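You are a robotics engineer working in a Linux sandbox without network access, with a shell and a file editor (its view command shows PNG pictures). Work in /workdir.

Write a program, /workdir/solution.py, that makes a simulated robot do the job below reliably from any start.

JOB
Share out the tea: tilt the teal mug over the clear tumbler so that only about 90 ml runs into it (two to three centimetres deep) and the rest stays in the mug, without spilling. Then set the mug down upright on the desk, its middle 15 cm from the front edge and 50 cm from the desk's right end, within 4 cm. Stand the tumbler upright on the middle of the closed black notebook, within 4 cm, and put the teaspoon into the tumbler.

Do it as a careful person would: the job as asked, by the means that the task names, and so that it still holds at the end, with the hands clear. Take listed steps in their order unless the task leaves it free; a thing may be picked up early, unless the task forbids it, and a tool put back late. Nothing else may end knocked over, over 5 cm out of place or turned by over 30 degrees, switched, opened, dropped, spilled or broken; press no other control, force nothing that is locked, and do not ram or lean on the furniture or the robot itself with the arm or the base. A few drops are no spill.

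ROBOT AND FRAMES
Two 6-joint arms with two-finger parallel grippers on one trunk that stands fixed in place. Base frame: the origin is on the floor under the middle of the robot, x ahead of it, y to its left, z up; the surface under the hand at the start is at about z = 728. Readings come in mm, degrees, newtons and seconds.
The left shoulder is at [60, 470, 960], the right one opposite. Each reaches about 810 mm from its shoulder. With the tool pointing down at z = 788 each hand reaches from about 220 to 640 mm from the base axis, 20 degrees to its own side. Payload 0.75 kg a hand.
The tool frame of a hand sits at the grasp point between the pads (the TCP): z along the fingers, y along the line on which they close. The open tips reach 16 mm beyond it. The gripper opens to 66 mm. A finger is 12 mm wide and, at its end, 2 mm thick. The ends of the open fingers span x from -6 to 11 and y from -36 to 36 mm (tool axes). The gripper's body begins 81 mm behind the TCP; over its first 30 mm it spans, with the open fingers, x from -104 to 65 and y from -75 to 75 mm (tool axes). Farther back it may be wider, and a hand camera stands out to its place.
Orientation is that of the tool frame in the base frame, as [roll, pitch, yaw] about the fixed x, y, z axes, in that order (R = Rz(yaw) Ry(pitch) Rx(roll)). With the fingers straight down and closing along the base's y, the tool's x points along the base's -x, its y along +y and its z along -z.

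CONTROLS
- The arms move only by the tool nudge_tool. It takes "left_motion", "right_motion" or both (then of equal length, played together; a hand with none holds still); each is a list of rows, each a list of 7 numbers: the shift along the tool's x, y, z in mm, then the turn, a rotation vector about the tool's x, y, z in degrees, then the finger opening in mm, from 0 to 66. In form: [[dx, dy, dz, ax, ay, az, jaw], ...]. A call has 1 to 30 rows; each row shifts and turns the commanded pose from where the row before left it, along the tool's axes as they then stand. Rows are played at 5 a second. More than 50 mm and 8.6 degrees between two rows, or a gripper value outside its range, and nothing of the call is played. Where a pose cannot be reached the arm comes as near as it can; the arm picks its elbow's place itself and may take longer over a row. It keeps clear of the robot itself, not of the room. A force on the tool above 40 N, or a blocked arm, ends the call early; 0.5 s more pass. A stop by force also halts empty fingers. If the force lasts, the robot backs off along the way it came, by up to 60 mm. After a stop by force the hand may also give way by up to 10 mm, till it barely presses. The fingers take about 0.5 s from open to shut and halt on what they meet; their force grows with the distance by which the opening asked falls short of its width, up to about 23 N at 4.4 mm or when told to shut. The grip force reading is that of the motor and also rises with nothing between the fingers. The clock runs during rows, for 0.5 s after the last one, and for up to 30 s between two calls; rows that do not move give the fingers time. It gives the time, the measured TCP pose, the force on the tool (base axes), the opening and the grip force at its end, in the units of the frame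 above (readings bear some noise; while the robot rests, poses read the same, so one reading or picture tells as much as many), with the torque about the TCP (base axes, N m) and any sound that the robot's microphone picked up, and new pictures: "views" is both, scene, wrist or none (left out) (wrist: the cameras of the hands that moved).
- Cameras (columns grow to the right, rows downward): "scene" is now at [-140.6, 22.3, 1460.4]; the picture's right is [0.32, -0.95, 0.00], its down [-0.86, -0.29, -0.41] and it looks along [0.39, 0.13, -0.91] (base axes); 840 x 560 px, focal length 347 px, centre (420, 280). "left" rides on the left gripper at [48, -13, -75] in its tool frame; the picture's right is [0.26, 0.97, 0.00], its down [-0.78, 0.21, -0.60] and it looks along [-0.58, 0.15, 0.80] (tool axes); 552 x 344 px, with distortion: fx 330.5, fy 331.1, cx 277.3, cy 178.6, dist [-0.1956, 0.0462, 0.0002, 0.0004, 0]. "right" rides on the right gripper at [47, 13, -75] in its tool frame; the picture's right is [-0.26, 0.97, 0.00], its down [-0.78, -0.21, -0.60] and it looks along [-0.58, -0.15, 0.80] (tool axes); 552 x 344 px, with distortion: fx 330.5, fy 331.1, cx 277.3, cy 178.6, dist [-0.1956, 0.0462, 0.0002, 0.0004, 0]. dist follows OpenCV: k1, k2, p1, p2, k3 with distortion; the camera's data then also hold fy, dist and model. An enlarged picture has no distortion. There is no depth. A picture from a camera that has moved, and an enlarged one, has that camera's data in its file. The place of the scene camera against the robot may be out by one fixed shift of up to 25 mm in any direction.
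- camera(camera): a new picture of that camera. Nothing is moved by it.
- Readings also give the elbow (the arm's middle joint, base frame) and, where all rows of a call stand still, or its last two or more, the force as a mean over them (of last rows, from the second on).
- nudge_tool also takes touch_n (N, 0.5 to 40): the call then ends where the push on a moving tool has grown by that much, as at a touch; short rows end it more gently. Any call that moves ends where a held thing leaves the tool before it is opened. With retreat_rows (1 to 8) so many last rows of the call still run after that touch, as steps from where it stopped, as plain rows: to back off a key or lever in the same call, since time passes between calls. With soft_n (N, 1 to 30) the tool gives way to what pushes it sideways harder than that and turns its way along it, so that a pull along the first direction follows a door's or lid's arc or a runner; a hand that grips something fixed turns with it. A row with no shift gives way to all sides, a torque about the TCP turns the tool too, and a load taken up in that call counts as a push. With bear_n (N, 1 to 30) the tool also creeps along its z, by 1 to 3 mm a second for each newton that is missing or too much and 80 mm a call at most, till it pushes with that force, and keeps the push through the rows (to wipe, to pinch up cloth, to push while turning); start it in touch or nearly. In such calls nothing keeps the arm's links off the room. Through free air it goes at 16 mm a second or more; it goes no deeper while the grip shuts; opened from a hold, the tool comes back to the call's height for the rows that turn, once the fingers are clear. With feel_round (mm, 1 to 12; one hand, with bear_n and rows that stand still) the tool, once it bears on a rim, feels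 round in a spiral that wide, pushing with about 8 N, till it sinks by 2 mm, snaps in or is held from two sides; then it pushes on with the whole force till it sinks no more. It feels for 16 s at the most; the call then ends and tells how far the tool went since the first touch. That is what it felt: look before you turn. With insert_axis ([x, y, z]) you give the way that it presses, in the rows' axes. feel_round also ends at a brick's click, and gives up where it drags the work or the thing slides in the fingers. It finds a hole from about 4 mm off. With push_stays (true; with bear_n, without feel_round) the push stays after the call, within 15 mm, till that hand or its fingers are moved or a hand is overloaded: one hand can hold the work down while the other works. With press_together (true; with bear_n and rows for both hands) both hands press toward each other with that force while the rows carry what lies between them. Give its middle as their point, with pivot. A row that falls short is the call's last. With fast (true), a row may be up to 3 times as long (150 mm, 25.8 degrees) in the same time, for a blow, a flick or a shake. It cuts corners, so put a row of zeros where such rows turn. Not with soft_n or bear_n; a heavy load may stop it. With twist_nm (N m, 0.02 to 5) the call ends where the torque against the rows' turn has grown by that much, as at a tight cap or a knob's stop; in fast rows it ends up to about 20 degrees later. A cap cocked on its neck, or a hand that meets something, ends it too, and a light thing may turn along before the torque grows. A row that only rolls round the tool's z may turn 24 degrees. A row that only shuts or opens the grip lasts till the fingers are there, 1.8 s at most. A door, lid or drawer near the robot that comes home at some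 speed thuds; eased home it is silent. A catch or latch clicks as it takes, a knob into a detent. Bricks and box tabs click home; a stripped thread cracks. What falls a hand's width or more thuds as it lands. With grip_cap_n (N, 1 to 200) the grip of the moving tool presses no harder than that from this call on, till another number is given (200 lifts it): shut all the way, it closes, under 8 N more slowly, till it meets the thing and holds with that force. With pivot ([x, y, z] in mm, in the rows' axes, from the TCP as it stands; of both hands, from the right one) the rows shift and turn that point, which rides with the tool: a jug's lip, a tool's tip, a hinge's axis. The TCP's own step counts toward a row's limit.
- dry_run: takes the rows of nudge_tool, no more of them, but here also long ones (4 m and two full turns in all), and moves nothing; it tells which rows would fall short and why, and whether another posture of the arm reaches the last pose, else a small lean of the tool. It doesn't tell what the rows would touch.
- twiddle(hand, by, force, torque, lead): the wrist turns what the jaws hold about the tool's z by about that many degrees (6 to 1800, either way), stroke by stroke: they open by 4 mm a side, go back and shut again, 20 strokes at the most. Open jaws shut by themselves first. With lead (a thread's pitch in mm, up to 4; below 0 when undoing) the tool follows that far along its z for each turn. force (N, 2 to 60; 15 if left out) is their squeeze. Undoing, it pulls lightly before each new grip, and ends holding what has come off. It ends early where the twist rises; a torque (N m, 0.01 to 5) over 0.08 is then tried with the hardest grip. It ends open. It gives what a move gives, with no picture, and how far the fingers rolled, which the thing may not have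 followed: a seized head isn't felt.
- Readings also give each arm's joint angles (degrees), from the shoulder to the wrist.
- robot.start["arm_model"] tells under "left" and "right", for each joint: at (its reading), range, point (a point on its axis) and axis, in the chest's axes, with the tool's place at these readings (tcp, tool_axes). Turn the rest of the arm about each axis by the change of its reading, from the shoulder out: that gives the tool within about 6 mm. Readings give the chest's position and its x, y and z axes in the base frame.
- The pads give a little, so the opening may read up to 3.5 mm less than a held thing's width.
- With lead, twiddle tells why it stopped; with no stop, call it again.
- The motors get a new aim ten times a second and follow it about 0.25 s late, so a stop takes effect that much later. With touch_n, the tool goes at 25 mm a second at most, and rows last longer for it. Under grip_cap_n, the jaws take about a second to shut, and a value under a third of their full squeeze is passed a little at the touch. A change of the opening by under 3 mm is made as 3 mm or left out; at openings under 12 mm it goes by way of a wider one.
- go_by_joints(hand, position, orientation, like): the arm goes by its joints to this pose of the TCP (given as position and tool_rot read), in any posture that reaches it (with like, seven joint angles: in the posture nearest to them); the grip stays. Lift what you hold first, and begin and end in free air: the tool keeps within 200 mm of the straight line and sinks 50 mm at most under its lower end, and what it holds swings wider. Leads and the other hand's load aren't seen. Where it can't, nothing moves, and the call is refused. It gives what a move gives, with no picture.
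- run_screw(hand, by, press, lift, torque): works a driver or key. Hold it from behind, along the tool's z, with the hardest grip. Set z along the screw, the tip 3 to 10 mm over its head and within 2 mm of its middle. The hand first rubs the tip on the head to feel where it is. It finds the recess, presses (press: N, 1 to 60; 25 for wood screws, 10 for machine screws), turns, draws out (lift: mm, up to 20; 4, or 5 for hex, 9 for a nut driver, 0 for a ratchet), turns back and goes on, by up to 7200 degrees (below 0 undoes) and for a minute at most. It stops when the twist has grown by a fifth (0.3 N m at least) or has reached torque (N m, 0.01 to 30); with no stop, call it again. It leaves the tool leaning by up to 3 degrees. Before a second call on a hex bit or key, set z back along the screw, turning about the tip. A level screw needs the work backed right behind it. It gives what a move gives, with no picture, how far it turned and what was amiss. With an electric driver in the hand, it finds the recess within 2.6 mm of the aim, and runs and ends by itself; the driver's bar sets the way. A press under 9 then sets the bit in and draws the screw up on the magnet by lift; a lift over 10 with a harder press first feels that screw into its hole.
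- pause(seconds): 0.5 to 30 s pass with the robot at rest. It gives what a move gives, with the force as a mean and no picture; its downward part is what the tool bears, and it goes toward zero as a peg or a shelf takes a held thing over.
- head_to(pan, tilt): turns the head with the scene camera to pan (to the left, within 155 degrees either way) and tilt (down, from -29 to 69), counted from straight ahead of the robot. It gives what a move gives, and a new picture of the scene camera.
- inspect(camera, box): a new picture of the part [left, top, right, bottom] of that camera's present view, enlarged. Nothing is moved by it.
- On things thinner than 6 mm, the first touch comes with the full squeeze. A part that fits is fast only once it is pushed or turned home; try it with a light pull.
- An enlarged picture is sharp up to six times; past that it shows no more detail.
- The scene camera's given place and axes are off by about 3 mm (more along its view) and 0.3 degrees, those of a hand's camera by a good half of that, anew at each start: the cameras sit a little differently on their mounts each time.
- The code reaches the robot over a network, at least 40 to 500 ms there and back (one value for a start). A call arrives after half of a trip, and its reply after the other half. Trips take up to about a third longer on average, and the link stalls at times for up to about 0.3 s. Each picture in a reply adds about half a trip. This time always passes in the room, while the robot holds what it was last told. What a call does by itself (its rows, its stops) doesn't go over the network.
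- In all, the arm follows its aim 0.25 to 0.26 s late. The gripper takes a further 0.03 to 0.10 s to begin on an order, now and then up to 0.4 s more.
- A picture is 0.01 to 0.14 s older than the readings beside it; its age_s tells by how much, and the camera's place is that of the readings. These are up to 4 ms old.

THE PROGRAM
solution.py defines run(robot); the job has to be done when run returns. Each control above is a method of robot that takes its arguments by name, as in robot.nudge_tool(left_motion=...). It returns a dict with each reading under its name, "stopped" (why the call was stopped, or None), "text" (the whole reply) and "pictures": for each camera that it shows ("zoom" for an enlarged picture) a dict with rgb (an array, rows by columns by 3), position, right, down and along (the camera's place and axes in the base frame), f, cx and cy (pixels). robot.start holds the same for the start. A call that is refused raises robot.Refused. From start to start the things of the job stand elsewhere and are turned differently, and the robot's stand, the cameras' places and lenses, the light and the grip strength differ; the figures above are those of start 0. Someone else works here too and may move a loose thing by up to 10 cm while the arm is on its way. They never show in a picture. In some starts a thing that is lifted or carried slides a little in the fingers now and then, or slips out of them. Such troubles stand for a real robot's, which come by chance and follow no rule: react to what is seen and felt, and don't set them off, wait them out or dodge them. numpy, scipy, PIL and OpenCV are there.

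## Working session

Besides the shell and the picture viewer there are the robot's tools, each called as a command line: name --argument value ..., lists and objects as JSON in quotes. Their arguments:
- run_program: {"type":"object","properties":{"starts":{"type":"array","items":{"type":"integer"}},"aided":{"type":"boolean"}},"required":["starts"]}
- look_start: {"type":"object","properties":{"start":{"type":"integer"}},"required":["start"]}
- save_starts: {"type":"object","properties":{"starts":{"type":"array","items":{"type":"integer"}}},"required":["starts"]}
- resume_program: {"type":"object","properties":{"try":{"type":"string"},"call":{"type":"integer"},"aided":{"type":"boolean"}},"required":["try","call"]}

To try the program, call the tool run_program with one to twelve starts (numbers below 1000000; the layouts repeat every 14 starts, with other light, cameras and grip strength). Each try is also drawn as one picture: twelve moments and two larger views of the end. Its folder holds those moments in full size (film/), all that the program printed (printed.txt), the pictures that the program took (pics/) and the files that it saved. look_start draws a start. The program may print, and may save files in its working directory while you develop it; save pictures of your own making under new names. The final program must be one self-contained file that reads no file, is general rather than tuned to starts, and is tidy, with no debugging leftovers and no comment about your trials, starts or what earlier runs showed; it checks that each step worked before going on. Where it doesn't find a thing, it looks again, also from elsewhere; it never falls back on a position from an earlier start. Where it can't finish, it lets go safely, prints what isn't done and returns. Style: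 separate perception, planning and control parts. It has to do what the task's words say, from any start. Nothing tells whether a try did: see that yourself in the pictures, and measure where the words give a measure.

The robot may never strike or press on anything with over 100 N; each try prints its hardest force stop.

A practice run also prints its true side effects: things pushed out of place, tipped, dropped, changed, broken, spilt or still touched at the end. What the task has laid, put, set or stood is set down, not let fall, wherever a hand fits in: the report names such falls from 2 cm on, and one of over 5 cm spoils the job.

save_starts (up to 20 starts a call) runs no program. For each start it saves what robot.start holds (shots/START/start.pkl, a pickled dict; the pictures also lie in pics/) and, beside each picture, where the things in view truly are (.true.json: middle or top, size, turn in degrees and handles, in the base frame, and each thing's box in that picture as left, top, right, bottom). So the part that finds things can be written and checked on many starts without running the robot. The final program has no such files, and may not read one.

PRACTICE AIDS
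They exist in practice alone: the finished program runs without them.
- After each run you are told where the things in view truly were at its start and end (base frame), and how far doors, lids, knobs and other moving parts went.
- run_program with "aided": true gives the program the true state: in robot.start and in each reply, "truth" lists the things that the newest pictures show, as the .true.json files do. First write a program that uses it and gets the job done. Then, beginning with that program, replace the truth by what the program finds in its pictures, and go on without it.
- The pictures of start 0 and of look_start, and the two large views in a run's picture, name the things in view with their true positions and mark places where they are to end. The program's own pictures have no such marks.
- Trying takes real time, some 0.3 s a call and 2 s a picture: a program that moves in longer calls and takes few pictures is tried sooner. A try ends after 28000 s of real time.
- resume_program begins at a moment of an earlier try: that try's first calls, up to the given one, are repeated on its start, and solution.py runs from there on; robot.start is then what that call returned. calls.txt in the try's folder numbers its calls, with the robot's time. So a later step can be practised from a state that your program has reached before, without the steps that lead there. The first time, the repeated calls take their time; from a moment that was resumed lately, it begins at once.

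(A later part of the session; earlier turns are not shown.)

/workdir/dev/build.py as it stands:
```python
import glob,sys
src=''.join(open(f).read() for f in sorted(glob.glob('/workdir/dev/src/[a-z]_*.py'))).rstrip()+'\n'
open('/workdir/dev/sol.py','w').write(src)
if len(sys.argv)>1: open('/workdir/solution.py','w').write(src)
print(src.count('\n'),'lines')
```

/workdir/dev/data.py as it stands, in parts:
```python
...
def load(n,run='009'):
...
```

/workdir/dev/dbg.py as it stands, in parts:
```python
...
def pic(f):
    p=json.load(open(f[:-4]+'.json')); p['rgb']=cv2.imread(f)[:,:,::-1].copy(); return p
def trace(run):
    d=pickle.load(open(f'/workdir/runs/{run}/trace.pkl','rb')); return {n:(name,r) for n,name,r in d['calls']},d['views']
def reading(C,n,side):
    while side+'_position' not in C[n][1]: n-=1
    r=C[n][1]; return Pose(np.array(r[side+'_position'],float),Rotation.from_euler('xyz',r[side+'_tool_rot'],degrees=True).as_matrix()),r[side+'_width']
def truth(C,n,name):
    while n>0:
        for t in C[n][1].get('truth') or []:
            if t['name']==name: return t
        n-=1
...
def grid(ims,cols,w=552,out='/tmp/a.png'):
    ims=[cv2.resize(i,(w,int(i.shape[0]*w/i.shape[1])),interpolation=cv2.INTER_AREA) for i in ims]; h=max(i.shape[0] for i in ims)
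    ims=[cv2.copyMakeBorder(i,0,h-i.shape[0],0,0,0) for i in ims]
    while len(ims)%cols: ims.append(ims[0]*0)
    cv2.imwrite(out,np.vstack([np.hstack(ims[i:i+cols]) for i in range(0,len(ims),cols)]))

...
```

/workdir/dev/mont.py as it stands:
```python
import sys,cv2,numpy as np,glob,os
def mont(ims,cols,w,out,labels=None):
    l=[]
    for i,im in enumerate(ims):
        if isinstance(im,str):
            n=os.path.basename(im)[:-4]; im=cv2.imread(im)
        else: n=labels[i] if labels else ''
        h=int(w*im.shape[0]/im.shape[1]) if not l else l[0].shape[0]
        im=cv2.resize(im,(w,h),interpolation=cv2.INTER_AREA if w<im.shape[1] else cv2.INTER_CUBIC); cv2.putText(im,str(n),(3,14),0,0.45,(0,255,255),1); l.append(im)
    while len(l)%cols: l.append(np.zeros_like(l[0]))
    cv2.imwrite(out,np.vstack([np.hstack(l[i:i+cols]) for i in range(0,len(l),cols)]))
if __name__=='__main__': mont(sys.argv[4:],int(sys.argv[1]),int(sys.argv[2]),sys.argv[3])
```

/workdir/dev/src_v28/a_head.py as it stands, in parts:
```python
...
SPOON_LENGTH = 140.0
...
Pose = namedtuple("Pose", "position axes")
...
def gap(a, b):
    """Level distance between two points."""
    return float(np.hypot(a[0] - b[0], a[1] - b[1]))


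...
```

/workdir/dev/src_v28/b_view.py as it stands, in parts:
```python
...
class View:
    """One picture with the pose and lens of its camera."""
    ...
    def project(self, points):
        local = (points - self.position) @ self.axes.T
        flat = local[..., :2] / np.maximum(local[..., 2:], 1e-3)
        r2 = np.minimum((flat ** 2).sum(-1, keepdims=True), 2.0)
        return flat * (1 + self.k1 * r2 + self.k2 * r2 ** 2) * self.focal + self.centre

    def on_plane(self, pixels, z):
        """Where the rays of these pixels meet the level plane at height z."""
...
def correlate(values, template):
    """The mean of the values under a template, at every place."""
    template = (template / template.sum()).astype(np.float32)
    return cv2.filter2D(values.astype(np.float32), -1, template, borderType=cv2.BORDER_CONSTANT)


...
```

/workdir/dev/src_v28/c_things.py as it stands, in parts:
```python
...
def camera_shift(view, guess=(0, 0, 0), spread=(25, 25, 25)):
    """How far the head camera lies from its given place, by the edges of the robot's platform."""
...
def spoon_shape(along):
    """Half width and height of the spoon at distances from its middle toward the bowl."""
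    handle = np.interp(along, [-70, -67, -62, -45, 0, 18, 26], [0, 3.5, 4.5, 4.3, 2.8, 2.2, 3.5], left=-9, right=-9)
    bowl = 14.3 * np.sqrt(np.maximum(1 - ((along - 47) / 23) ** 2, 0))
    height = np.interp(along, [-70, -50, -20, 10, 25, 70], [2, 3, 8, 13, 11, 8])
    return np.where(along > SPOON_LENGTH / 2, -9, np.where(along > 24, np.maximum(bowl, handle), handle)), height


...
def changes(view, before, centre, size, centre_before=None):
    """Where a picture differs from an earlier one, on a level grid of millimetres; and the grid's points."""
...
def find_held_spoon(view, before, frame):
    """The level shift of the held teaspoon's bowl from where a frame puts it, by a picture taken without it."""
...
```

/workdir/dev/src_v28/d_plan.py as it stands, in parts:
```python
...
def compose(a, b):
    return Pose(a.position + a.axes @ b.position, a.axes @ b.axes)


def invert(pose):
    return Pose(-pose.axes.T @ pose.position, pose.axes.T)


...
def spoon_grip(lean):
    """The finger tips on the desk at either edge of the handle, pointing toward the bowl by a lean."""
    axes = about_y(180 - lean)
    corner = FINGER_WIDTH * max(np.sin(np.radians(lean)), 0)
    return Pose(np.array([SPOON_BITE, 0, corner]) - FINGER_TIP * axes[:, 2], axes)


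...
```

```bash
cd /workdir/dev; cat dbg.py show.py tracer.py stub.py ed.py; ls ../runs/036_start40014/pics | grep png | tr '\n' ' '; cat ../runs/036_start40014/printed.txt; ls ../runs/037_start40014 ../runs/037_start40014/pics
```

```text
import sol,numpy as np,cv2,json,glob,pickle,time
from sol import *
from mont import mont
np.set_printoptions(precision=1,suppress=True,linewidth=200)
FITS=[]; MATCH=[]
_fo=sol.fit_outline; _bm=sol.best_match
def fo(view,outline,*a,**k):
    f=_fo(view,outline,*a,**k); FITS.append((view,outline,f)); return f
def bm(*a):
    m=_bm(*a); MATCH.append(m); return m
sol.fit_outline=fo; sol.best_match=bm
def last():
    "best fit since last call"
    b=max(FITS,key=lambda e:e[2].quality); FITS.clear(); return b
def draw(e,crop=0,z=1):
    view,outline,f=e
    im=cv2.resize(view.rgb[:,:,::-1].astype(np.uint8),None,fx=z,fy=z,interpolation=cv2.INTER_CUBIC)
    U=np.concatenate([contour_pixels(view,c)[0] for c in outline(f.params)])
    for u in U:
        if view.shows(u): cv2.circle(im,tuple(np.round(((u+.5)*z-.5)*16).astype(int)),14,(0,255,0),-1,cv2.LINE_AA,4)
    if crop:
        c=((U.min(0)+U.max(0))/2*z).astype(int); im=cv2.getRectSubPix(im,(crop,crop),(float(c[0]),float(c[1])))
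    cv2.putText(im,'%.2f'%f.quality,(3,im.shape[0]-5),0,0.5,(0,255,255),1)
    return im
def pic(f):
    p=json.load(open(f[:-4]+'.json')); p['rgb']=cv2.imread(f)[:,:,::-1].copy(); return p
def trace(run):
    d=pickle.load(open(f'/workdir/runs/{run}/trace.pkl','rb')); return {n:(name,r) for n,name,r in d['calls']},d['views']
def reading(C,n,side):
    while side+'_position' not in C[n][1]: n-=1
    r=C[n][1]; return Pose(np.array(r[side+'_position'],float),Rotation.from_euler('xyz',r[side+'_tool_rot'],degrees=True).as_matrix()),r[side+'_width']
def truth(C,n,name):
    while n>0:
        for t in C[n][1].get('truth') or []:
            if t['name']==name: return t
        n-=1
def toolview(C,n,side):
    v=View(C[n][1]['pictures'][side]); t,w=reading(C,n,side)
    v.position=t.axes.T@(v.position-t.position); v.axes=v.axes@t.axes; return v,w
def handview(C,n,side):
    v=View(C[n][1]['pictures'][side]); t,w=reading(C,n,side)
    for sign in (-1,1): v.blocked|=v.silhouette(t.position+((FINGER+[0,w/2,0])*[1,sign,1])@t.axes.T)
    return v,t,w
def drawm(e,**k):
    im=draw(e,**k); c,_=cv2.findContours(e[0].blocked,cv2.RETR_LIST,cv2.CHAIN_APPROX_SIMPLE); cv2.drawContours(im,c,-1,(0,0,255),1); return im
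def grid(ims,cols,w=552,out='/tmp/a.png'):
    ims=[cv2.resize(i,(w,int(i.shape[0]*w/i.shape[1])),interpolation=cv2.INTER_AREA) for i in ims]; h=max(i.shape[0] for i in ims)
    ims=[cv2.copyMakeBorder(i,0,h-i.shape[0],0,0,0) for i in ims]
    while len(ims)%cols: ims.append(ims[0]*0)
    cv2.imwrite(out,np.vstack([np.hstack(ims[i:i+cols]) for i in range(0,len(ims),cols)]))

def headview(C,V,n):
    p=list(C[n][1]['pictures'].values())[0]; return View(p,V[n]-np.array(p['position']))
import sys
from dbg import *
run=sys.argv[1]; cols=int(sys.argv[2]); w=int(sys.argv[3])
ims=[]
for n in sys.argv[4:]:
    f=glob.glob(f'/workdir/runs/{run}/pics/{int(n):03d}_*.png')[0]; im=cv2.imread(f)
    im=cv2.resize(im,(w,int(im.shape[0]*w/im.shape[1])),interpolation=cv2.INTER_AREA); cv2.putText(im,n,(4,18),0,0.6,(0,255,255),2); ims.append(im)
grid(ims,cols,w=w)
"""dev wrapper: logs perception results and arm moves to log.txt"""
import sol,numpy as np,traceback,time,pickle,os
np.set_printoptions(precision=1,suppress=True,linewidth=220)
F=None; ST={'call':0,'truth':{},'depth':0}
def log(*a): print(*a,file=F,flush=True)
def fmt(x):
    if isinstance(x,tuple) and hasattr(x,'_fields'):
        if isinstance(x,sol.Vessel): return f"rim{x.rim} tilt {sol.tilt_of(x.axis):.1f}@{sol.bearing(x.axis):.0f} h{x.handle if x.handle is None else round(x.handle)}"
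        if isinstance(x,sol.Flat): return f"{x.centre} yaw {x.yaw:.0f}"
        if isinstance(x,sol.Edge): return f"{x.point} out {x.outward:.1f}"
        if isinstance(x,sol.Grasp): return f"{x.side} face {sol.bearing(x.frame.axes[:,0]):.0f} lean {np.degrees(np.arcsin(sol.compose(x.frame,x.grip).axes[2,0])):.0f}"
    if isinstance(x,float): return f"{x:.1f}"
    return str(x)
Q=[];M=[]
def install():
    fo=sol.fit_outline; bm=sol.best_match
    def f1(*a,**k): r=fo(*a,**k); Q.append(r.quality); return r
    def f2(*a): r=bm(*a); M.append(r[0]); return r
    sol.fit_outline=f1; sol.best_match=f2
    def wrapf(name):
        f=getattr(sol,name)
        def g(*a,**k):
            Q.clear(); M.clear(); r=f(*a,**k)
            log(f"  [{ST['call']}] {name}: {fmt(r)} q={max(Q) if Q else 0:.2f}"+(f" m={M[-1]:.2f}" if M else '')+(f" pic={getattr(a[0],'tag','')}" if isinstance(a[0],sol.View) else '')); return r
        setattr(sol,name,g)
    for n in 'camera_shift find_mug find_held_mug tea_in_mug tea_in_tumbler find_tumbler find_tumbler_on find_rim find_gripped_mug find_held_spoon spoon_shows_in find_notebook find_spoon find_edge'.split():
        if hasattr(sol,n): wrapf(n)
    ch=sol.Job.choose
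    def choose(s,t,g):
        r=ch(s,t,g); log('  choose',t,len(g),fmt(r)); return r
    sol.Job.choose=choose
    vi=sol.View.__init__
    def vinit(s,p,*a): vi(s,p,*a); s.tag=ST['call']; ST['views'].append((ST['call'],s.position.copy()))
    sol.View.__init__=vinit
    fl=sol.Arm.follow
    def follow(s,P,*a,**k):
        try: fl(s,P,*a,**k)
        finally:
            w=sol.tool_pose(s.side,P[-1]); log(f"  [{ST['call']}] {s.side[0]} n={len(P)} at {s.tool.position} err {s.tool.position-w.position} w={s.width} f={s.support} t={ST['clock']:.0f}")
    sol.Arm.follow=follow
    for n,f in list(vars(sol.Job).items()):
        if callable(f) and n in 'share_tea pour stand_mug move_mug move_tumbler put_spoon take_spoon take_vessel check_load stand put_back recover sight_mug locate_goal'.split():
            def mk(n,f):
                def g(s,*a,**k):
                    if n not in('check_load','sight_mug'): log(f"{n} [{ST['call']}]",TR())
                    try: r=f(s,*a,**k)
                    except sol.Mishap as e: log('MISHAP in',n,e); raise
                    if n=='check_load' and s.load: log('  grip',s.load.grip.position,s.load.grip.axes[:,2]*57.3,'drift',s.load.drift)
                    if n=='sight_mug': log('  sighted grip',s.load.grip.position,s.load.grip.axes[:,2]*57.3,'drift',s.load.drift)
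                    if n=='locate_goal': log('  goal',s.goal)
                    return r
                return g
            setattr(sol.Job,n,mk(n,f))
def TR():
    return ' '.join(f"{k[:3]}{t['centre']}/{t.get('yaw')}/{t.get('tilt')}" for k,t in ST['truth'].items())
class Spy:
    def __init__(s,robot): s.r=robot; s.start=robot.start; s.Refused=robot.Refused
    def __getattr__(s,n):
        f=getattr(s.r,n)
        def g(**k):
            r=f(**k); ST['call']+=1; ST['clock']=r.get('clock',0)
            for t in r.get('truth') or []:
                if t['name'] in('mug','tumbler','notebook','teaspoon'): ST['truth'][t['name']]=t
            ST['all'].append((ST['call'],n,{a:b for a,b in r.items()}))
            if r.get('stopped'): log('STOPPED',r['stopped'],'|',r['clock'])
            return r
        return g
def run(robot):
    global F
    F=open('log.txt','w'); ST['views']=[]; ST['all']=[]; ST['clock']=0; install()
    if robot.start.get('clock',0)>100:
        sv=sol.Job.survey
        def survey(s):
            sv(s); s.in_tumbler=90.; s.in_mug=45.; s.locate_notebook(); s.locate_tumbler()
        sol.Job.survey=survey
    try: sol.run(Spy(robot))
    except Exception: log(traceback.format_exc()); print(traceback.format_exc()[-300:])
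    finally: pickle.dump(dict(calls=ST['all'],views=dict(ST['views'])),open('trace.pkl','wb'))
import sys
sys.path.insert(0,'/workdir/dev')
from tracer import run
def sub(p,old,new):
    p='/workdir/dev/src/'+p; s=open(p).read(); assert s.count(old)==1,(p,old[:60],s.count(old)); open(p,'w').write(s.replace(old,new))
def between(p,a,b,new):
    p='/workdir/dev/src/'+p; s=open(p).read(); i=s.index(a); j=s.index(b,i) if b else len(s); open(p,'w').write(s[:i]+new+s[j:])
000_left.png 000_right.png 000_scene.png 004_scene.png 005_zoom.png 006_zoom.png 007_zoom.png 008_scene.png 009_scene.png 014_right.png 015_zoom.png 020_zoom.png 021_zoom.png 022_zoom.png 023_zoom.png 024_zoom.png 027_right.png 029_right.png 032_right.png 037_right.png 041_right.png 042_zoom.png 044_zoom.png 047_zoom.png 051_zoom.png 052_zoom.png 054_right.png 058_right.png 059_zoom.png 062_right.png 065_right.png 066_zoom.png 087_zoom.png 088_zoom.png 089_zoom.png 090_zoom.png 094_left.png 097_left.png 099_left.png 105_zoom.png 140_zoom.png 141_zoom.png 142_zoom.png 143_zoom.png 144_zoom.png 146_zoom.png 149_left.png 151_left.png 166_zoom.png 167_zoom.png 175_zoom.png 176_zoom.png 177_zoom.png 178_zoom.png 179_zoom.png 180_zoom.png 181_zoom.png 183_zoom.png 187_right.png 189_right.png 204_zoom.png 205_zoom.png 231_zoom.png 232_zoom.png 233_zoom.png 234_zoom.png 235_zoom.png 237_left.png 241_right.png 243_zoom.png 247_right.png 249_right.png 265_zoom.png 266_zoom.png 291_zoom.png 292_zoom.png 293_zoom.png 294_zoom.png 295_zoom.png 296_zoom.png 297_zoom.png 298_zoom.png 302_right.png 304_right.png 317_zoom.png 318_zoom.png 340_zoom.png 341_zoom.png 342_zoom.png 343_zoom.png 344_zoom.png 345_zoom.png 346_zoom.png 348_zoom.png 351_right.png 354_right.png 368_zoom.png 369_zoom.png 391_zoom.png 392_zoom.png 393_zoom.png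 394_zoom.png 395_zoom.png 397_left.png 399_zoom.png 401_zoom.png 402_zoom.png 403_zoom.png 404_zoom.png 405_zoom.png 406_zoom.png 407_zoom.png 408_zoom.png 410_right.png 412_right.png 416_zoom.png 417_zoom.png 418_zoom.png 419_zoom.png 420_zoom.png 421_zoom.png 422_zoom.png 425_right.png 427_right.png 444_zoom.png 445_zoom.png 469_zoom.png 470_zoom.png 471_zoom.png 472_zoom.png 473_zoom.png 474_zoom.png 475_zoom.png 476_zoom.png 480_right.png 483_right.png 496_zoom.png 497_zoom.png 523_zoom.png 524_zoom.png 525_zoom.png 526_zoom.png 527_zoom.png 529_left.png 531_zoom.png 533_zoom.png 534_zoom.png 535_zoom.png 536_zoom.png 537_zoom.png 538_zoom.png 539_zoom.png 540_zoom.png 543_right.png 545_right.png 561_zoom.png 562_zoom.png 586_zoom.png 587_zoom.png 588_zoom.png 589_zoom.png 590_zoom.png 591_zoom.png 592_zoom.png 593_zoom.png 596_right.png 599_right.png 613_zoom.png 614_zoom.png 636_zoom.png 637_zoom.png 638_zoom.png 639_zoom.png 640_zoom.png 643_left.png 645_zoom.png 646_zoom.png 647_zoom.png 648_zoom.png 649_zoom.png 650_zoom.png 651_zoom.png 652_zoom.png 653_zoom.png 656_right.png 658_right.png 673_zoom.png 674_zoom.png 697_zoom.png 698_zoom.png 699_zoom.png 700_zoom.png 701_zoom.png 702_zoom.png 703_zoom.png 705_zoom.png 706_zoom.png 707_zoom.png 708_zoom.png 709_zoom.png 710_zoom.png 712_left.png 714_zoom.png The tumbler holds 90 ml.
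While putting the teaspoon into the tumbler: the teaspoon is not to be seen in the hand.
While putting the teaspoon into the tumbler: the teaspoon is not to be seen in the hand.
While putting the teaspoon into the tumbler: the teaspoon is not to be seen in the hand.
While putting the teaspoon into the tumbler: the teaspoon is not to be seen in the hand.
While putting the teaspoon into the tumbler: no hand can move the teaspoon as it needs to.
While putting the teaspoon into the tumbler: the teaspoon is not where it was.
While putting the teaspoon into the tumbler: the teaspoon is not to be seen in the hand.
While putting the teaspoon into the tumbler: the teaspoon is not to be seen in the hand.
While putting the teaspoon into the tumbler: no hand can move the teaspoon as it needs to.
While putting the teaspoon into the tumbler: the teaspoon is not to be seen in the hand.
While putting the teaspoon into the tumbler: the teaspoon is not to be seen in the hand.
While putting the teaspoon into the tumbler: no hand can move the teaspoon as it needs to.
While putting the teaspoon into the tumbler: the teaspoon is not to be seen in the hand.
While putting the teaspoon into the tumbler: no hand can move the teaspoon as it needs to.
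While putting the teaspoon into the tumbler: no hand can move the teaspoon as it needs to.
Not done: putting the teaspoon into the tumbler
../runs/037_start40014:
calls.txt
film
film.png
o.pkl
pics
printed.txt
solution.py

../runs/037_start40014/pics:
169_left.json
169_left.png
170_scene.json
170_scene.png
171_zoom.json
171_zoom.png
```

```bash
cd /workdir/dev; python show.py 036_start40014 3 640 146 149 151 166 167 175
```

```text
(no output)
```

View /tmp/a.png

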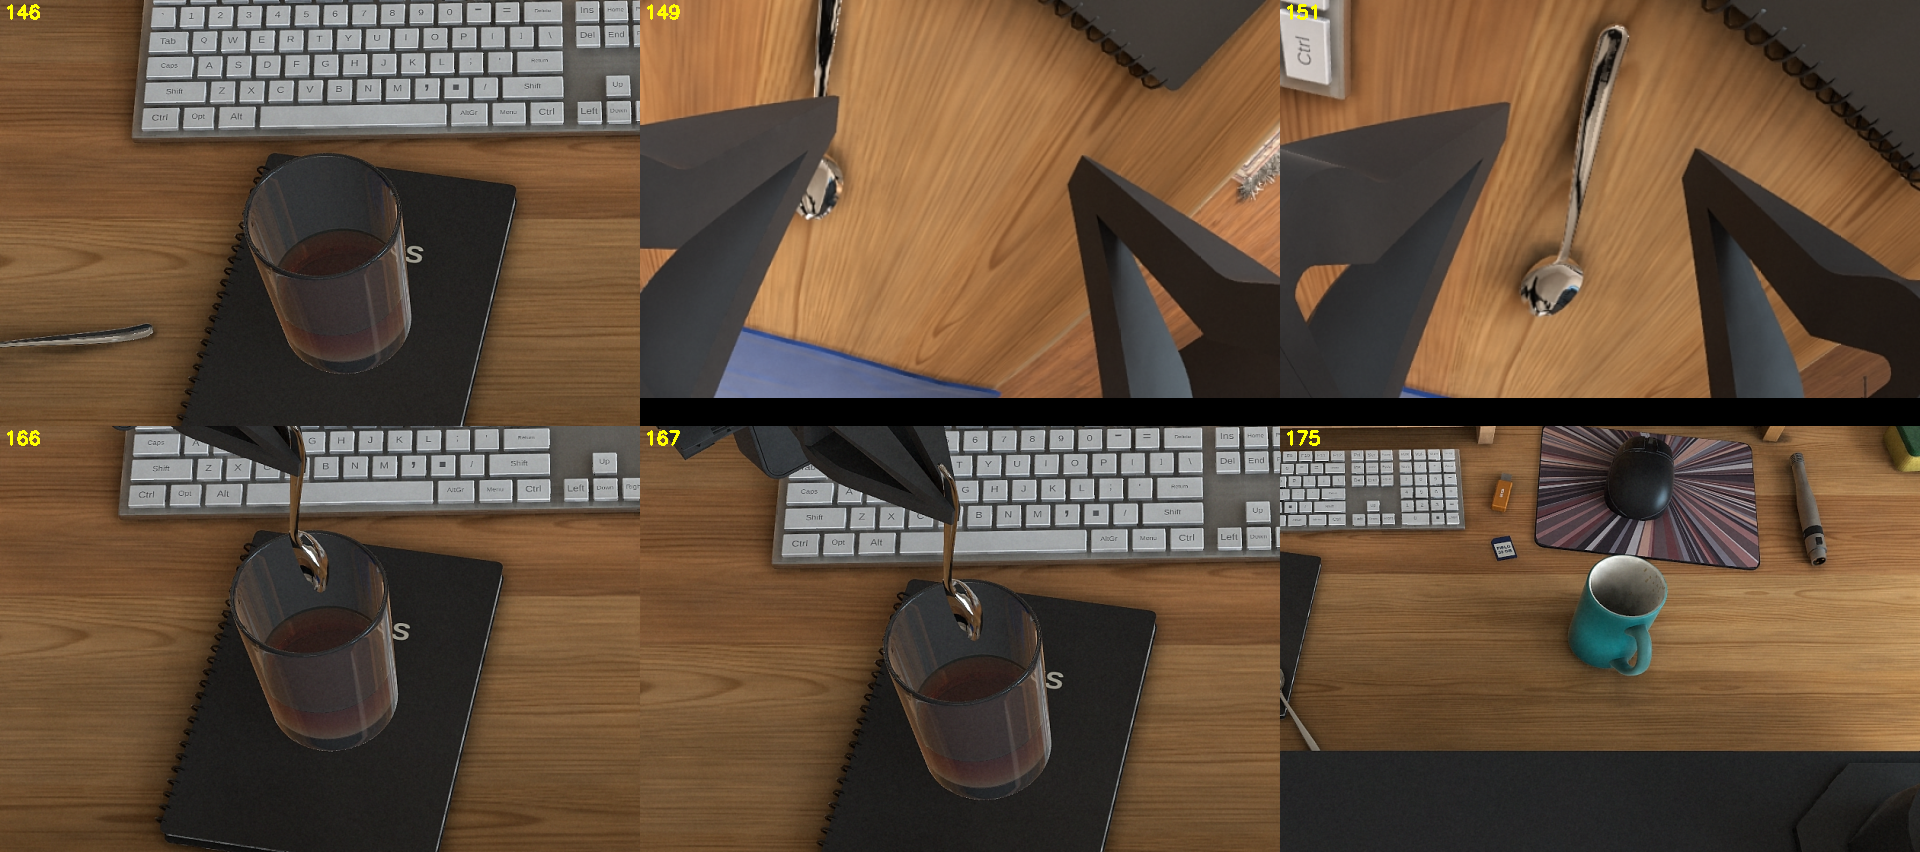

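```bash
cd /workdir/dev; grep -l find_held_spoon ../runs/*/log.txt | wc -l; for f in $(grep -l find_held_spoon ../runs/*/log.txt); do echo $f $(ls $(dirname $f)/trace.pkl 2>/dev/null | wc -l) $(grep find_held_spoon $f | sed 's/find_held_spoon: //; s/q=0.00//' | tr '\n' ' '); done; cat ../runs/037_start40014/solution.py; df -h /workdir | tail -1
```

```text
52
../runs/016_start2/log.txt 1 [131] [-17. 1. 0.] pic=131
../runs/016_start3/log.txt 1 [252] [-2. 0. 0.] pic=252
../runs/016_start4/log.txt 1 [147] [-2. -7. 0.] pic=147
../runs/018_start8/log.txt 1 [148] [ -8. -13. 0.] pic=148
../runs/018_start9/log.txt 1 [113] [ 7. 17. 0.] pic=113
../runs/020_start10/log.txt 1 [126] [-1. 7. 0.] pic=126
../runs/020_start12/log.txt 1 [118] [ 8. -9. 0.] pic=118
../runs/020_start13/log.txt 1 [144] [-9. -9. 0.] pic=144
../runs/020_start4/log.txt 1 [167] [5. 1. 0.] pic=167
../runs/020_start6/log.txt 1 [176] [-4. 2. 0.] pic=176
../runs/021_start14/log.txt 1 [165] [8. 0. 0.] pic=165
../runs/021_start15/log.txt 1 [133] [18. -5. 0.] pic=133
../runs/021_start16/log.txt 1 [129] [-15. -1. 0.] pic=129
../runs/021_start17/log.txt 1 [168] [1. 2. 0.] pic=168
../runs/021_start19/log.txt 1 [181] [-14. -7. 0.] pic=181
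../runs/022_start22/log.txt 1 [173] [-7. 1. 0.] pic=173
../runs/022_start28/log.txt 1 [173] [ 8. -3. 0.] pic=173
../runs/022_start31/log.txt 1 [171] [-10. 0. 0.] pic=171
../runs/022_start32/log.txt 1 [164] [3. 0. 0.] pic=164
../runs/022_start33/log.txt 1 [158] [-15. 2. 0.] pic=158
../runs/022_start35/log.txt 1 [128] [ 4. -5. 0.] pic=128
../runs/025_start107/log.txt 1 [39] [12. -1. 0.] pic=39
../runs/026_start107/log.txt 1 [39] [7. 1. 0.] pic=39
../runs/027_start108/log.txt 1 [123] [0. 7. 0.] pic=123
../runs/027_start109/log.txt 1 [131] [-15. 0. 0.] pic=131
../runs/027_start110/log.txt 1 [128] [ 7. -7. 0.] pic=128
../runs/027_start111/log.txt 1 [141] [ 0. -4. 0.] pic=141
../runs/027_start112/log.txt 1 [175] [10. 0. 0.] pic=175
../runs/027_start113/log.txt 1 [175] [17. -7. 0.] pic=175
../runs/027_start118/log.txt 1 [154] [-5. -2. 0.] pic=154
../runs/027_start119/log.txt 1 [150] [8. 0. 0.] pic=150
../runs/027_start120/log.txt 1 [169] [-9. -9. 0.] pic=169
../runs/027_start121/log.txt 1 [169] [3. 9. 0.] pic=169
../runs/028_start135/log.txt 1 [177] [5. 8. 0.] pic=177
../runs/028_start149/log.txt 1 [260] [4. 4. 0.] pic=260
../runs/028_start163/log.txt 1 [166] [4. 5. 0.] pic=166
../runs/028_start177/log.txt 1 [172] [6. 9. 0.] pic=172
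../runs/028_start191/log.txt 1 [170] [7. 7. 0.] pic=170
../runs/028_start205/log.txt 1 [169] [12. 4. 0.] pic=169
../runs/029_start135/log.txt 1 [169] [10. 6. 0.] pic=169
../runs/029_start149/log.txt 1 [166] [6. 6. 0.] pic=166
../runs/029_start191/log.txt 1 [213] [5. 6. 0.] pic=213
../runs/029_start205/log.txt 1 [171] [7. 2. 0.] pic=171
../runs/031_start308/log.txt 1 [185] [8. 1. 0.] pic=185
../runs/031_start310/log.txt 1 [125] [-15. 2. 0.] pic=125
../runs/031_start313/log.txt 1 [132] [-19. 8. 0.] pic=132
../runs/032_start111/log.txt 1 [143] [-5. -2. 0.] pic=143
../runs/032_start118/log.txt 1 [141] [-3. 0. 0.] pic=141
../runs/032_start119/log.txt 1 [138] [9. 0. 0.] pic=138
../runs/032_start135/log.txt 1 [192] [10. 6. 0.] pic=192
../runs/032_start308/log.txt 1 [208] [8. 1. 0.] pic=208
../runs/032_start313/log.txt 1 [148] [-19. 8. 0.] pic=148
import pickle
def run(robot):
    s=robot.start; out=[s]
    print({k:s.get(k) for k in('clock','left_position','left_tool_rot','left_width','left_force')})
    out.append(robot.camera(camera='left')); out.append(robot.camera(camera='scene'))
    out.append(robot.inspect(camera='scene',box=[285,100,429,196]))
    for r in out[-2:-1]:
        for t in r.get('truth') or []:
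            if t['name'] in('teaspoon','tumbler'): print(t)
    pickle.dump(out,open('o.pkl','wb'))
/dev/vda        252G   14G   69G  17% /
```

View /workdir/runs/037_start40014/pics/169_left.png

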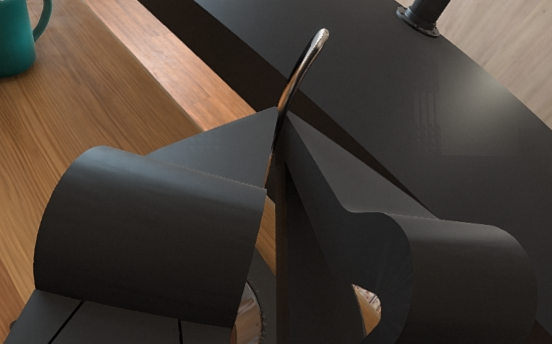

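```bash
cd /workdir/dev; python build.py >/dev/null; cat > t60.py <<'E'
from dbg import *
import re,os
S=[]
for f in sorted(glob.glob('../runs/*/log.txt')):
    L=open(f).read().split('\n'); run=f.split('/')[2]
    idx=[i for i,l in enumerate(L) if 'find_held_spoon' in l]
    if not idx: continue
    C,V=trace(run)
    for i in idx:
        n=int(re.search(r'\[(\d+)\]',L[i]).group(1))
        j=max(k for k in range(i) if 'choose teaspoon' in L[k]); m=re.search(r'(left|right) face (\S+) lean (\S+)',L[j]); side,lean=m.group(1),-float(m.group(3))
        k=max(k for k in range(j+1) if 'take_spoon' in L[k]); c=int(re.search(r'\[(\d+)\]',L[k]).group(1))
        b=max(x for x in C if x<=c and C[x][0]=='inspect')
        tool,w=reading(C,n,side); frame=compose(tool,invert(spoon_grip(lean)))
        def P(x):
            p=list(C[x][1]['pictures'].values())[0]; return p,V[x]-np.array(p['position'])
        S.append(dict(run=run,view=P(n),before=P(b),frame=tuple(frame),tool=tuple(tool),w=w,old=L[i].split(':')[1].split('q=')[0],spoon=truth(C,n,'teaspoon'),tumbler=truth(C,n,'tumbler')))
o=pickle.load(open('../runs/037_start40014/o.pkl','rb')); r=o[0]
tool=Pose(np.array(r['left_position'],float),Rotation.from_euler('xyz',r['left_tool_rot'],degrees=True).as_matrix())
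sh=camera_shift(View(pic('../runs/036_start40014/pics/009_scene.png'))); print(sh)
for lean in (20,10,0,-10): print(lean,compose(tool,invert(spoon_grip(lean))).axes[:,0]*100,compose(compose(tool,invert(spoon_grip(lean))),Pose(np.array([62,0,8.]),np.eye(3))).position)
lean=0 if 0 else min((20,10,0,-10,-20),key=lambda l:gap(compose(compose(tool,invert(spoon_grip(l))),Pose(np.array([62,0,8.]),np.eye(3))).position,[376,135]))
print(lean)
S.append(dict(run='036_start40014',view=(pic('../runs/036_start40014/pics/167_zoom.png'),sh),before=(pic('../runs/036_start40014/pics/146_zoom.png'),sh),frame=tuple(compose(tool,invert(spoon_grip(lean)))),tool=tuple(tool),w=1.4,old='?',spoon=None,tumbler=None))
pickle.dump(S,open('held_spoons.pkl','wb'))
for s in S: print(s['run'],s['w'],s['old'],find_held_spoon(View(*s['view']),View(*s['before']),Pose(*s['frame'])))
E
python t60.py
```

```text
Traceback (most recent call last):
  File "/workdir/dev/t60.py", line 12, in <module>
    k=max(k for k in range(j+1) if 'take_spoon' in L[k]); c=int(re.search(r'\[(\d+)\]',L[k]).group(1))
                                                                ^^^^^^^^^^^^^^^^^^^^^^^^^^^^^^^^^^
AttributeError: 'NoneType' object has no attribute 'group'
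```

```bash
cd /workdir/dev; grep -n -B3 -A2 'choose teaspoon' ../runs/016_start2/log.txt ../runs/032_start313/log.txt | cut -c1-200; sed -i "s/if 'take_spoon' in L\[k\]/if L[k].startswith('take_spoon')/" t60.py; python t60.py
```

```text
../runs/016_start2/log.txt-125-  [99] find_notebook: [380.1 137.6 741. ] yaw 170 q=0.48 m=0.75 pic=99
../runs/016_start2/log.txt-126-put_spoon [99] mug[354.0, -281.0, 775.0]/-148.0/0 tum[378.0, 137.0, 787.0]/150.0/0 not[383.0, 137.0, 734.0]/-100.0/0 tea[364.0, 315.0, 735.0]/103.0/0
../runs/016_start2/log.txt-127-  [100] find_spoon: [365.3 313.2 728. ] yaw 102 q=0.91 m=0.88 pic=100
../runs/016_start2/log.txt:128:  choose teaspoon 12 left face 102 lean -0
../runs/016_start2/log.txt-129-take_spoon [101] mug[354.0, -281.0, 775.0]/-148.0/0 tum[378.0, 137.0, 787.0]/150.0/0 not[383.0, 137.0, 734.0]/-100.0/0 tea[364.0, 315.0, 735.0]/103.0/0
../runs/016_start2/log.txt-130-  [102] l n=27 at [376.8 246.8 814. ] err [-0.6 -7.7  0. ] w=66.0 t=201
--
../runs/016_start2/log.txt-141-  [111] find_notebook: [380.  137.6 741. ] yaw 170 q=0.49 m=0.75 pic=111
../runs/016_start2/log.txt-142-put_spoon [111] mug[354.0, -281.0, 775.0]/-148.0/0 tum[378.0, 137.0, 787.0]/150.0/0 not[383.0, 137.0, 734.0]/-100.0/0 tea[416.0, 292.0, 735.0]/94.0/18
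../runs/016_start2/log.txt-143-  [112] find_spoon: [420.2 292.2 728. ] yaw 91 q=0.83 m=0.69 pic=112
../runs/016_start2/log.txt:144:  choose teaspoon 10 left face 91 lean -0
../runs/016_start2/log.txt-145-take_spoon [113] mug[354.0, -281.0, 775.0]/-148.0/0 tum[378.0, 137.0, 787.0]/150.0/0 not[383.0, 137.0, 734.0]/-100.0/0 tea[416.0, 292.0, 735.0]/94.0/18
../runs/016_start2/log.txt-146-  [114] l n=25 at [418.6 224.9 813.8] err [-2.5 -7.3 -0.2] w=66.0 t=234
--
../runs/032_start313/log.txt-153-put_spoon [127] mug[390.0, -275.0, 775.0]/-162.0/0 tum[366.0, 89.0, 787.0]/-161.0/0 not[360.0, 96.0, 734.0]/-82.0/0 tea[289.0, 328.0, 735.0]/-66.0/0
../runs/032_start313/log.txt-154-  [128] find_spoon: [293.3 328.6 728. ] yaw 295 q=0.92 m=0.63 pic=128
../runs/032_start313/log.txt-155-take_spoon [129] mug[390.0, -275.0, 775.0]/-162.0/0 tum[366.0, 89.0, 787.0]/-161.0/0 not[360.0, 96.0, 734.0]/-82.0/0 tea[289.0, 328.0, 735.0]/-66.0/0
../runs/032_start313/log.txt:156:  choose teaspoon 12 left face -65 lean 10
../runs/032_start313/log.txt-157-  [130] l n=23 at [277.5 367.  817. ] err [ 2.8 -2.2 -0. ] w=66.0 f=6.2 t=246
../runs/032_start313/log.txt-158-  [131] find_spoon: [282.5 325.9 728. ] yaw 297 q=0.80 m=0.72 pic=131Traceback (most recent call last):
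  File "/workdir/dev/t60.py", line 12, in <module>
    k=max(k for k in range(j+1) if L[k].startswith('take_spoon')); c=int(re.search(r'\[(\d+)\]',L[k]).group(1))
ValueError: max() iterable argument is empty
```

```bash
cd /workdir/dev; sed -i "s/k=max(k for k in range(j+1) if L\[k\].startswith('take_spoon'))/k=max(k for k in range(j+2) if L[k].startswith('take_spoon'))/" t60.py; python t60.py
```

```text
[-3.8 -5.5 10.7]
20 [ -7.5  -5.9 -99.5] [349.3 110.4 857. ]
10 [  4.8   6.5 -99.7] [362.7 123.8 857.8]
0 [ 17.   18.6 -96.8] [375.8 136.9 862.1]
-10 [ 28.6  30.2 -90.9] [386.8 147.8 869.1]
0
016_start2 6.8  [-17.   1.   0.]  [-17.   1.   0.]
016_start3 7.1  [-2.  0.  0.]  [-2.  0.  0.]
016_start4 6.7  [-2. -7.  0.]  [-2. -7.  0.]
018_start8 6.9  [ -8. -13.   0.]  [ -8. -13.   0.]
018_start9 1.4  [ 7. 17.  0.]  [ 7. 17.  0.]
020_start10 7.2  [-1.  7.  0.]  [-1.  7.  0.]
020_start12 7.0  [ 8. -9.  0.]  [ 8. -9.  0.]
020_start13 6.8  [-9. -9.  0.]  [-9. -9.  0.]
020_start4 7.2  [5. 1. 0.]  [5. 1. 0.]
020_start6 7.2  [-4.  2.  0.]  [-4.  2.  0.]
021_start14 7.7  [8. 0. 0.]  [8. 0. 0.]
021_start15 7.5  [18. -5.  0.]  [18. -5.  0.]
021_start16 7.3  [-15.  -1.   0.]  [-15.  -1.   0.]
021_start17 7.3  [1. 2. 0.]  [1. 2. 0.]
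021_start19 7.2  [-14.  -7.   0.]  [-14.  -7.   0.]
022_start22 7.2  [-7.  1.  0.]  [-7.  1.  0.]
022_start28 7.6  [ 8. -3.  0.]  [ 8. -3.  0.]
022_start31 8.1  [-10.   0.   0.]  [-10.   0.   0.]
022_start32 7.0  [3. 0. 0.]  [3. 0. 0.]
022_start33 6.9  [-15.   2.   0.]  [-15.   2.   0.]
022_start35 7.5  [ 4. -5.  0.]  [ 4. -5.  0.]
025_start107 6.6  [12. -1.  0.]  [12. -1.  0.]
026_start107 6.6  [7. 1. 0.]  [7. 1. 0.]
027_start108 7.3  [0. 7. 0.]  [0. 7. 0.]
027_start109 7.3  [-15.   0.   0.]  [-15.   0.   0.]
027_start110 7.2  [ 7. -7.  0.]  [ 7. -7.  0.]
027_start111 6.4  [ 0. -4.  0.]  [ 0. -4.  0.]
027_start112 7.0  [10.  0.  0.]  [10.  0.  0.]
027_start113 7.0  [17. -7.  0.]  [17. -7.  0.]
027_start118 7.5  [-5. -2.  0.]  [-5. -2.  0.]
027_start119 6.8  [8. 0. 0.]  [8. 0. 0.]
027_start120 7.5  [-9. -9.  0.]  [-9. -9.  0.]
027_start121 6.6  [3. 9. 0.]  [3. 9. 0.]
028_start135 6.7  [5. 8. 0.]  [5. 8. 0.]
028_start149 6.9  [4. 4. 0.]  [4. 4. 0.]
028_start163 7.0  [4. 5. 0.]  [4. 5. 0.]
028_start177 6.8  [6. 9. 0.]  [6. 9. 0.]
028_start191 6.8  [7. 7. 0.]  [7. 7. 0.]
028_start205 6.7  [12.  4.  0.]  [12.  4.  0.]
029_start135 7.0  [10.  6.  0.]  [10.  6.  0.]
029_start149 6.9  [6. 6. 0.]  [6. 6. 0.]
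029_start191 7.1  [5. 6. 0.]  [5. 6. 0.]
029_start205 6.7  [7. 2. 0.]  [7. 2. 0.]
031_start308 7.6  [8. 1. 0.]  [8. 1. 0.]
031_start310 7.1  [-15.   2.   0.]  [-15.   2.   0.]
031_start313 1.3  [-19.   8.   0.]  [-19.   8.   0.]
032_start111 6.8  [-5. -2.  0.]  [-5. -2.  0.]
032_start118 7.3  [-3.  0.  0.]  [-3.  0.  0.]
032_start119 7.2  [9. 0. 0.]  [9. 0. 0.]
032_start135 7.0  [10.  6.  0.]  [10.  6.  0.]
032_start308 7.6  [8. 1. 0.]  [8. 1. 0.]
032_start313 1.3  [-19.   8.   0.]  [-19.   8.   0.]
036_start40014 1.4 ? [40.  4.  0.]
```

```bash
cd /workdir/dev; cat > t61.py <<'E'
from dbg import *
import sys
S=pickle.load(open('held_spoons.pkl','rb'))
def maps(s):
    view,before,frame=View(*s['view']),View(*s['before']),Pose(*s['frame'])
    along = np.linspace(0, SPOON_LENGTH / 2, 50)
    half_width, height = spoon_shape(along)
    bowl = frame.position + frame.axes @ [47, 0, 8]
    template = np.zeros((141, 141), np.uint8)
    for x, radius, z in zip(along, half_width, height):
        section = frame.position + np.array([[x, -radius, z], [x, radius, z], [x, 0, z - 0.5 * radius]]) @ frame.axes.T
        cells = view.on_plane(view.project(section), bowl[2]) - bowl + 70
        cv2.fillConvexPoly(template, cells[:, 1::-1].round().astype(np.int32), 1)
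    template = cv2.morphologyEx(template, cv2.MORPH_CLOSE, np.ones((3, 3)))
    beside = cv2.distanceTransform(1 - template, cv2.DIST_L2, 3)
    changed, points = changes(view, before, bowl, (220, 220))
    score = (correlate(changed, template) - correlate(changed, (beside > 3) & (beside < 9)))[70:-70, 70:-70]
    return template,changed,score
ims=[]
for s in S[-1:]+[s for s in S if s['w']<2][:2]+S[0:50:3]:
    t,c,sc=maps(s); r,k=np.unravel_index(sc.argmax(),sc.shape)
    im=cv2.cvtColor((c*255).astype(np.uint8),cv2.COLOR_GRAY2BGR)
    cs,_=cv2.findContours(t,cv2.RETR_LIST,cv2.CHAIN_APPROX_NONE); cv2.drawContours(im,cs,-1,(0,0,255),1,offset=(int(k),int(r)))
    cv2.drawMarker(im,(110,110),(0,255,0),0,8); im=cv2.resize(im[::-1,::-1],(380,380),interpolation=cv2.INTER_NEAREST)
    cv2.putText(im,'%s %.1f %.2f'%(s['run'],s['w'],sc.max()),(3,372),0,.55,(0,255,255),1); ims.append(im)
grid(ims,5,380)
E
python t61.py
```

```text
(no output)
```

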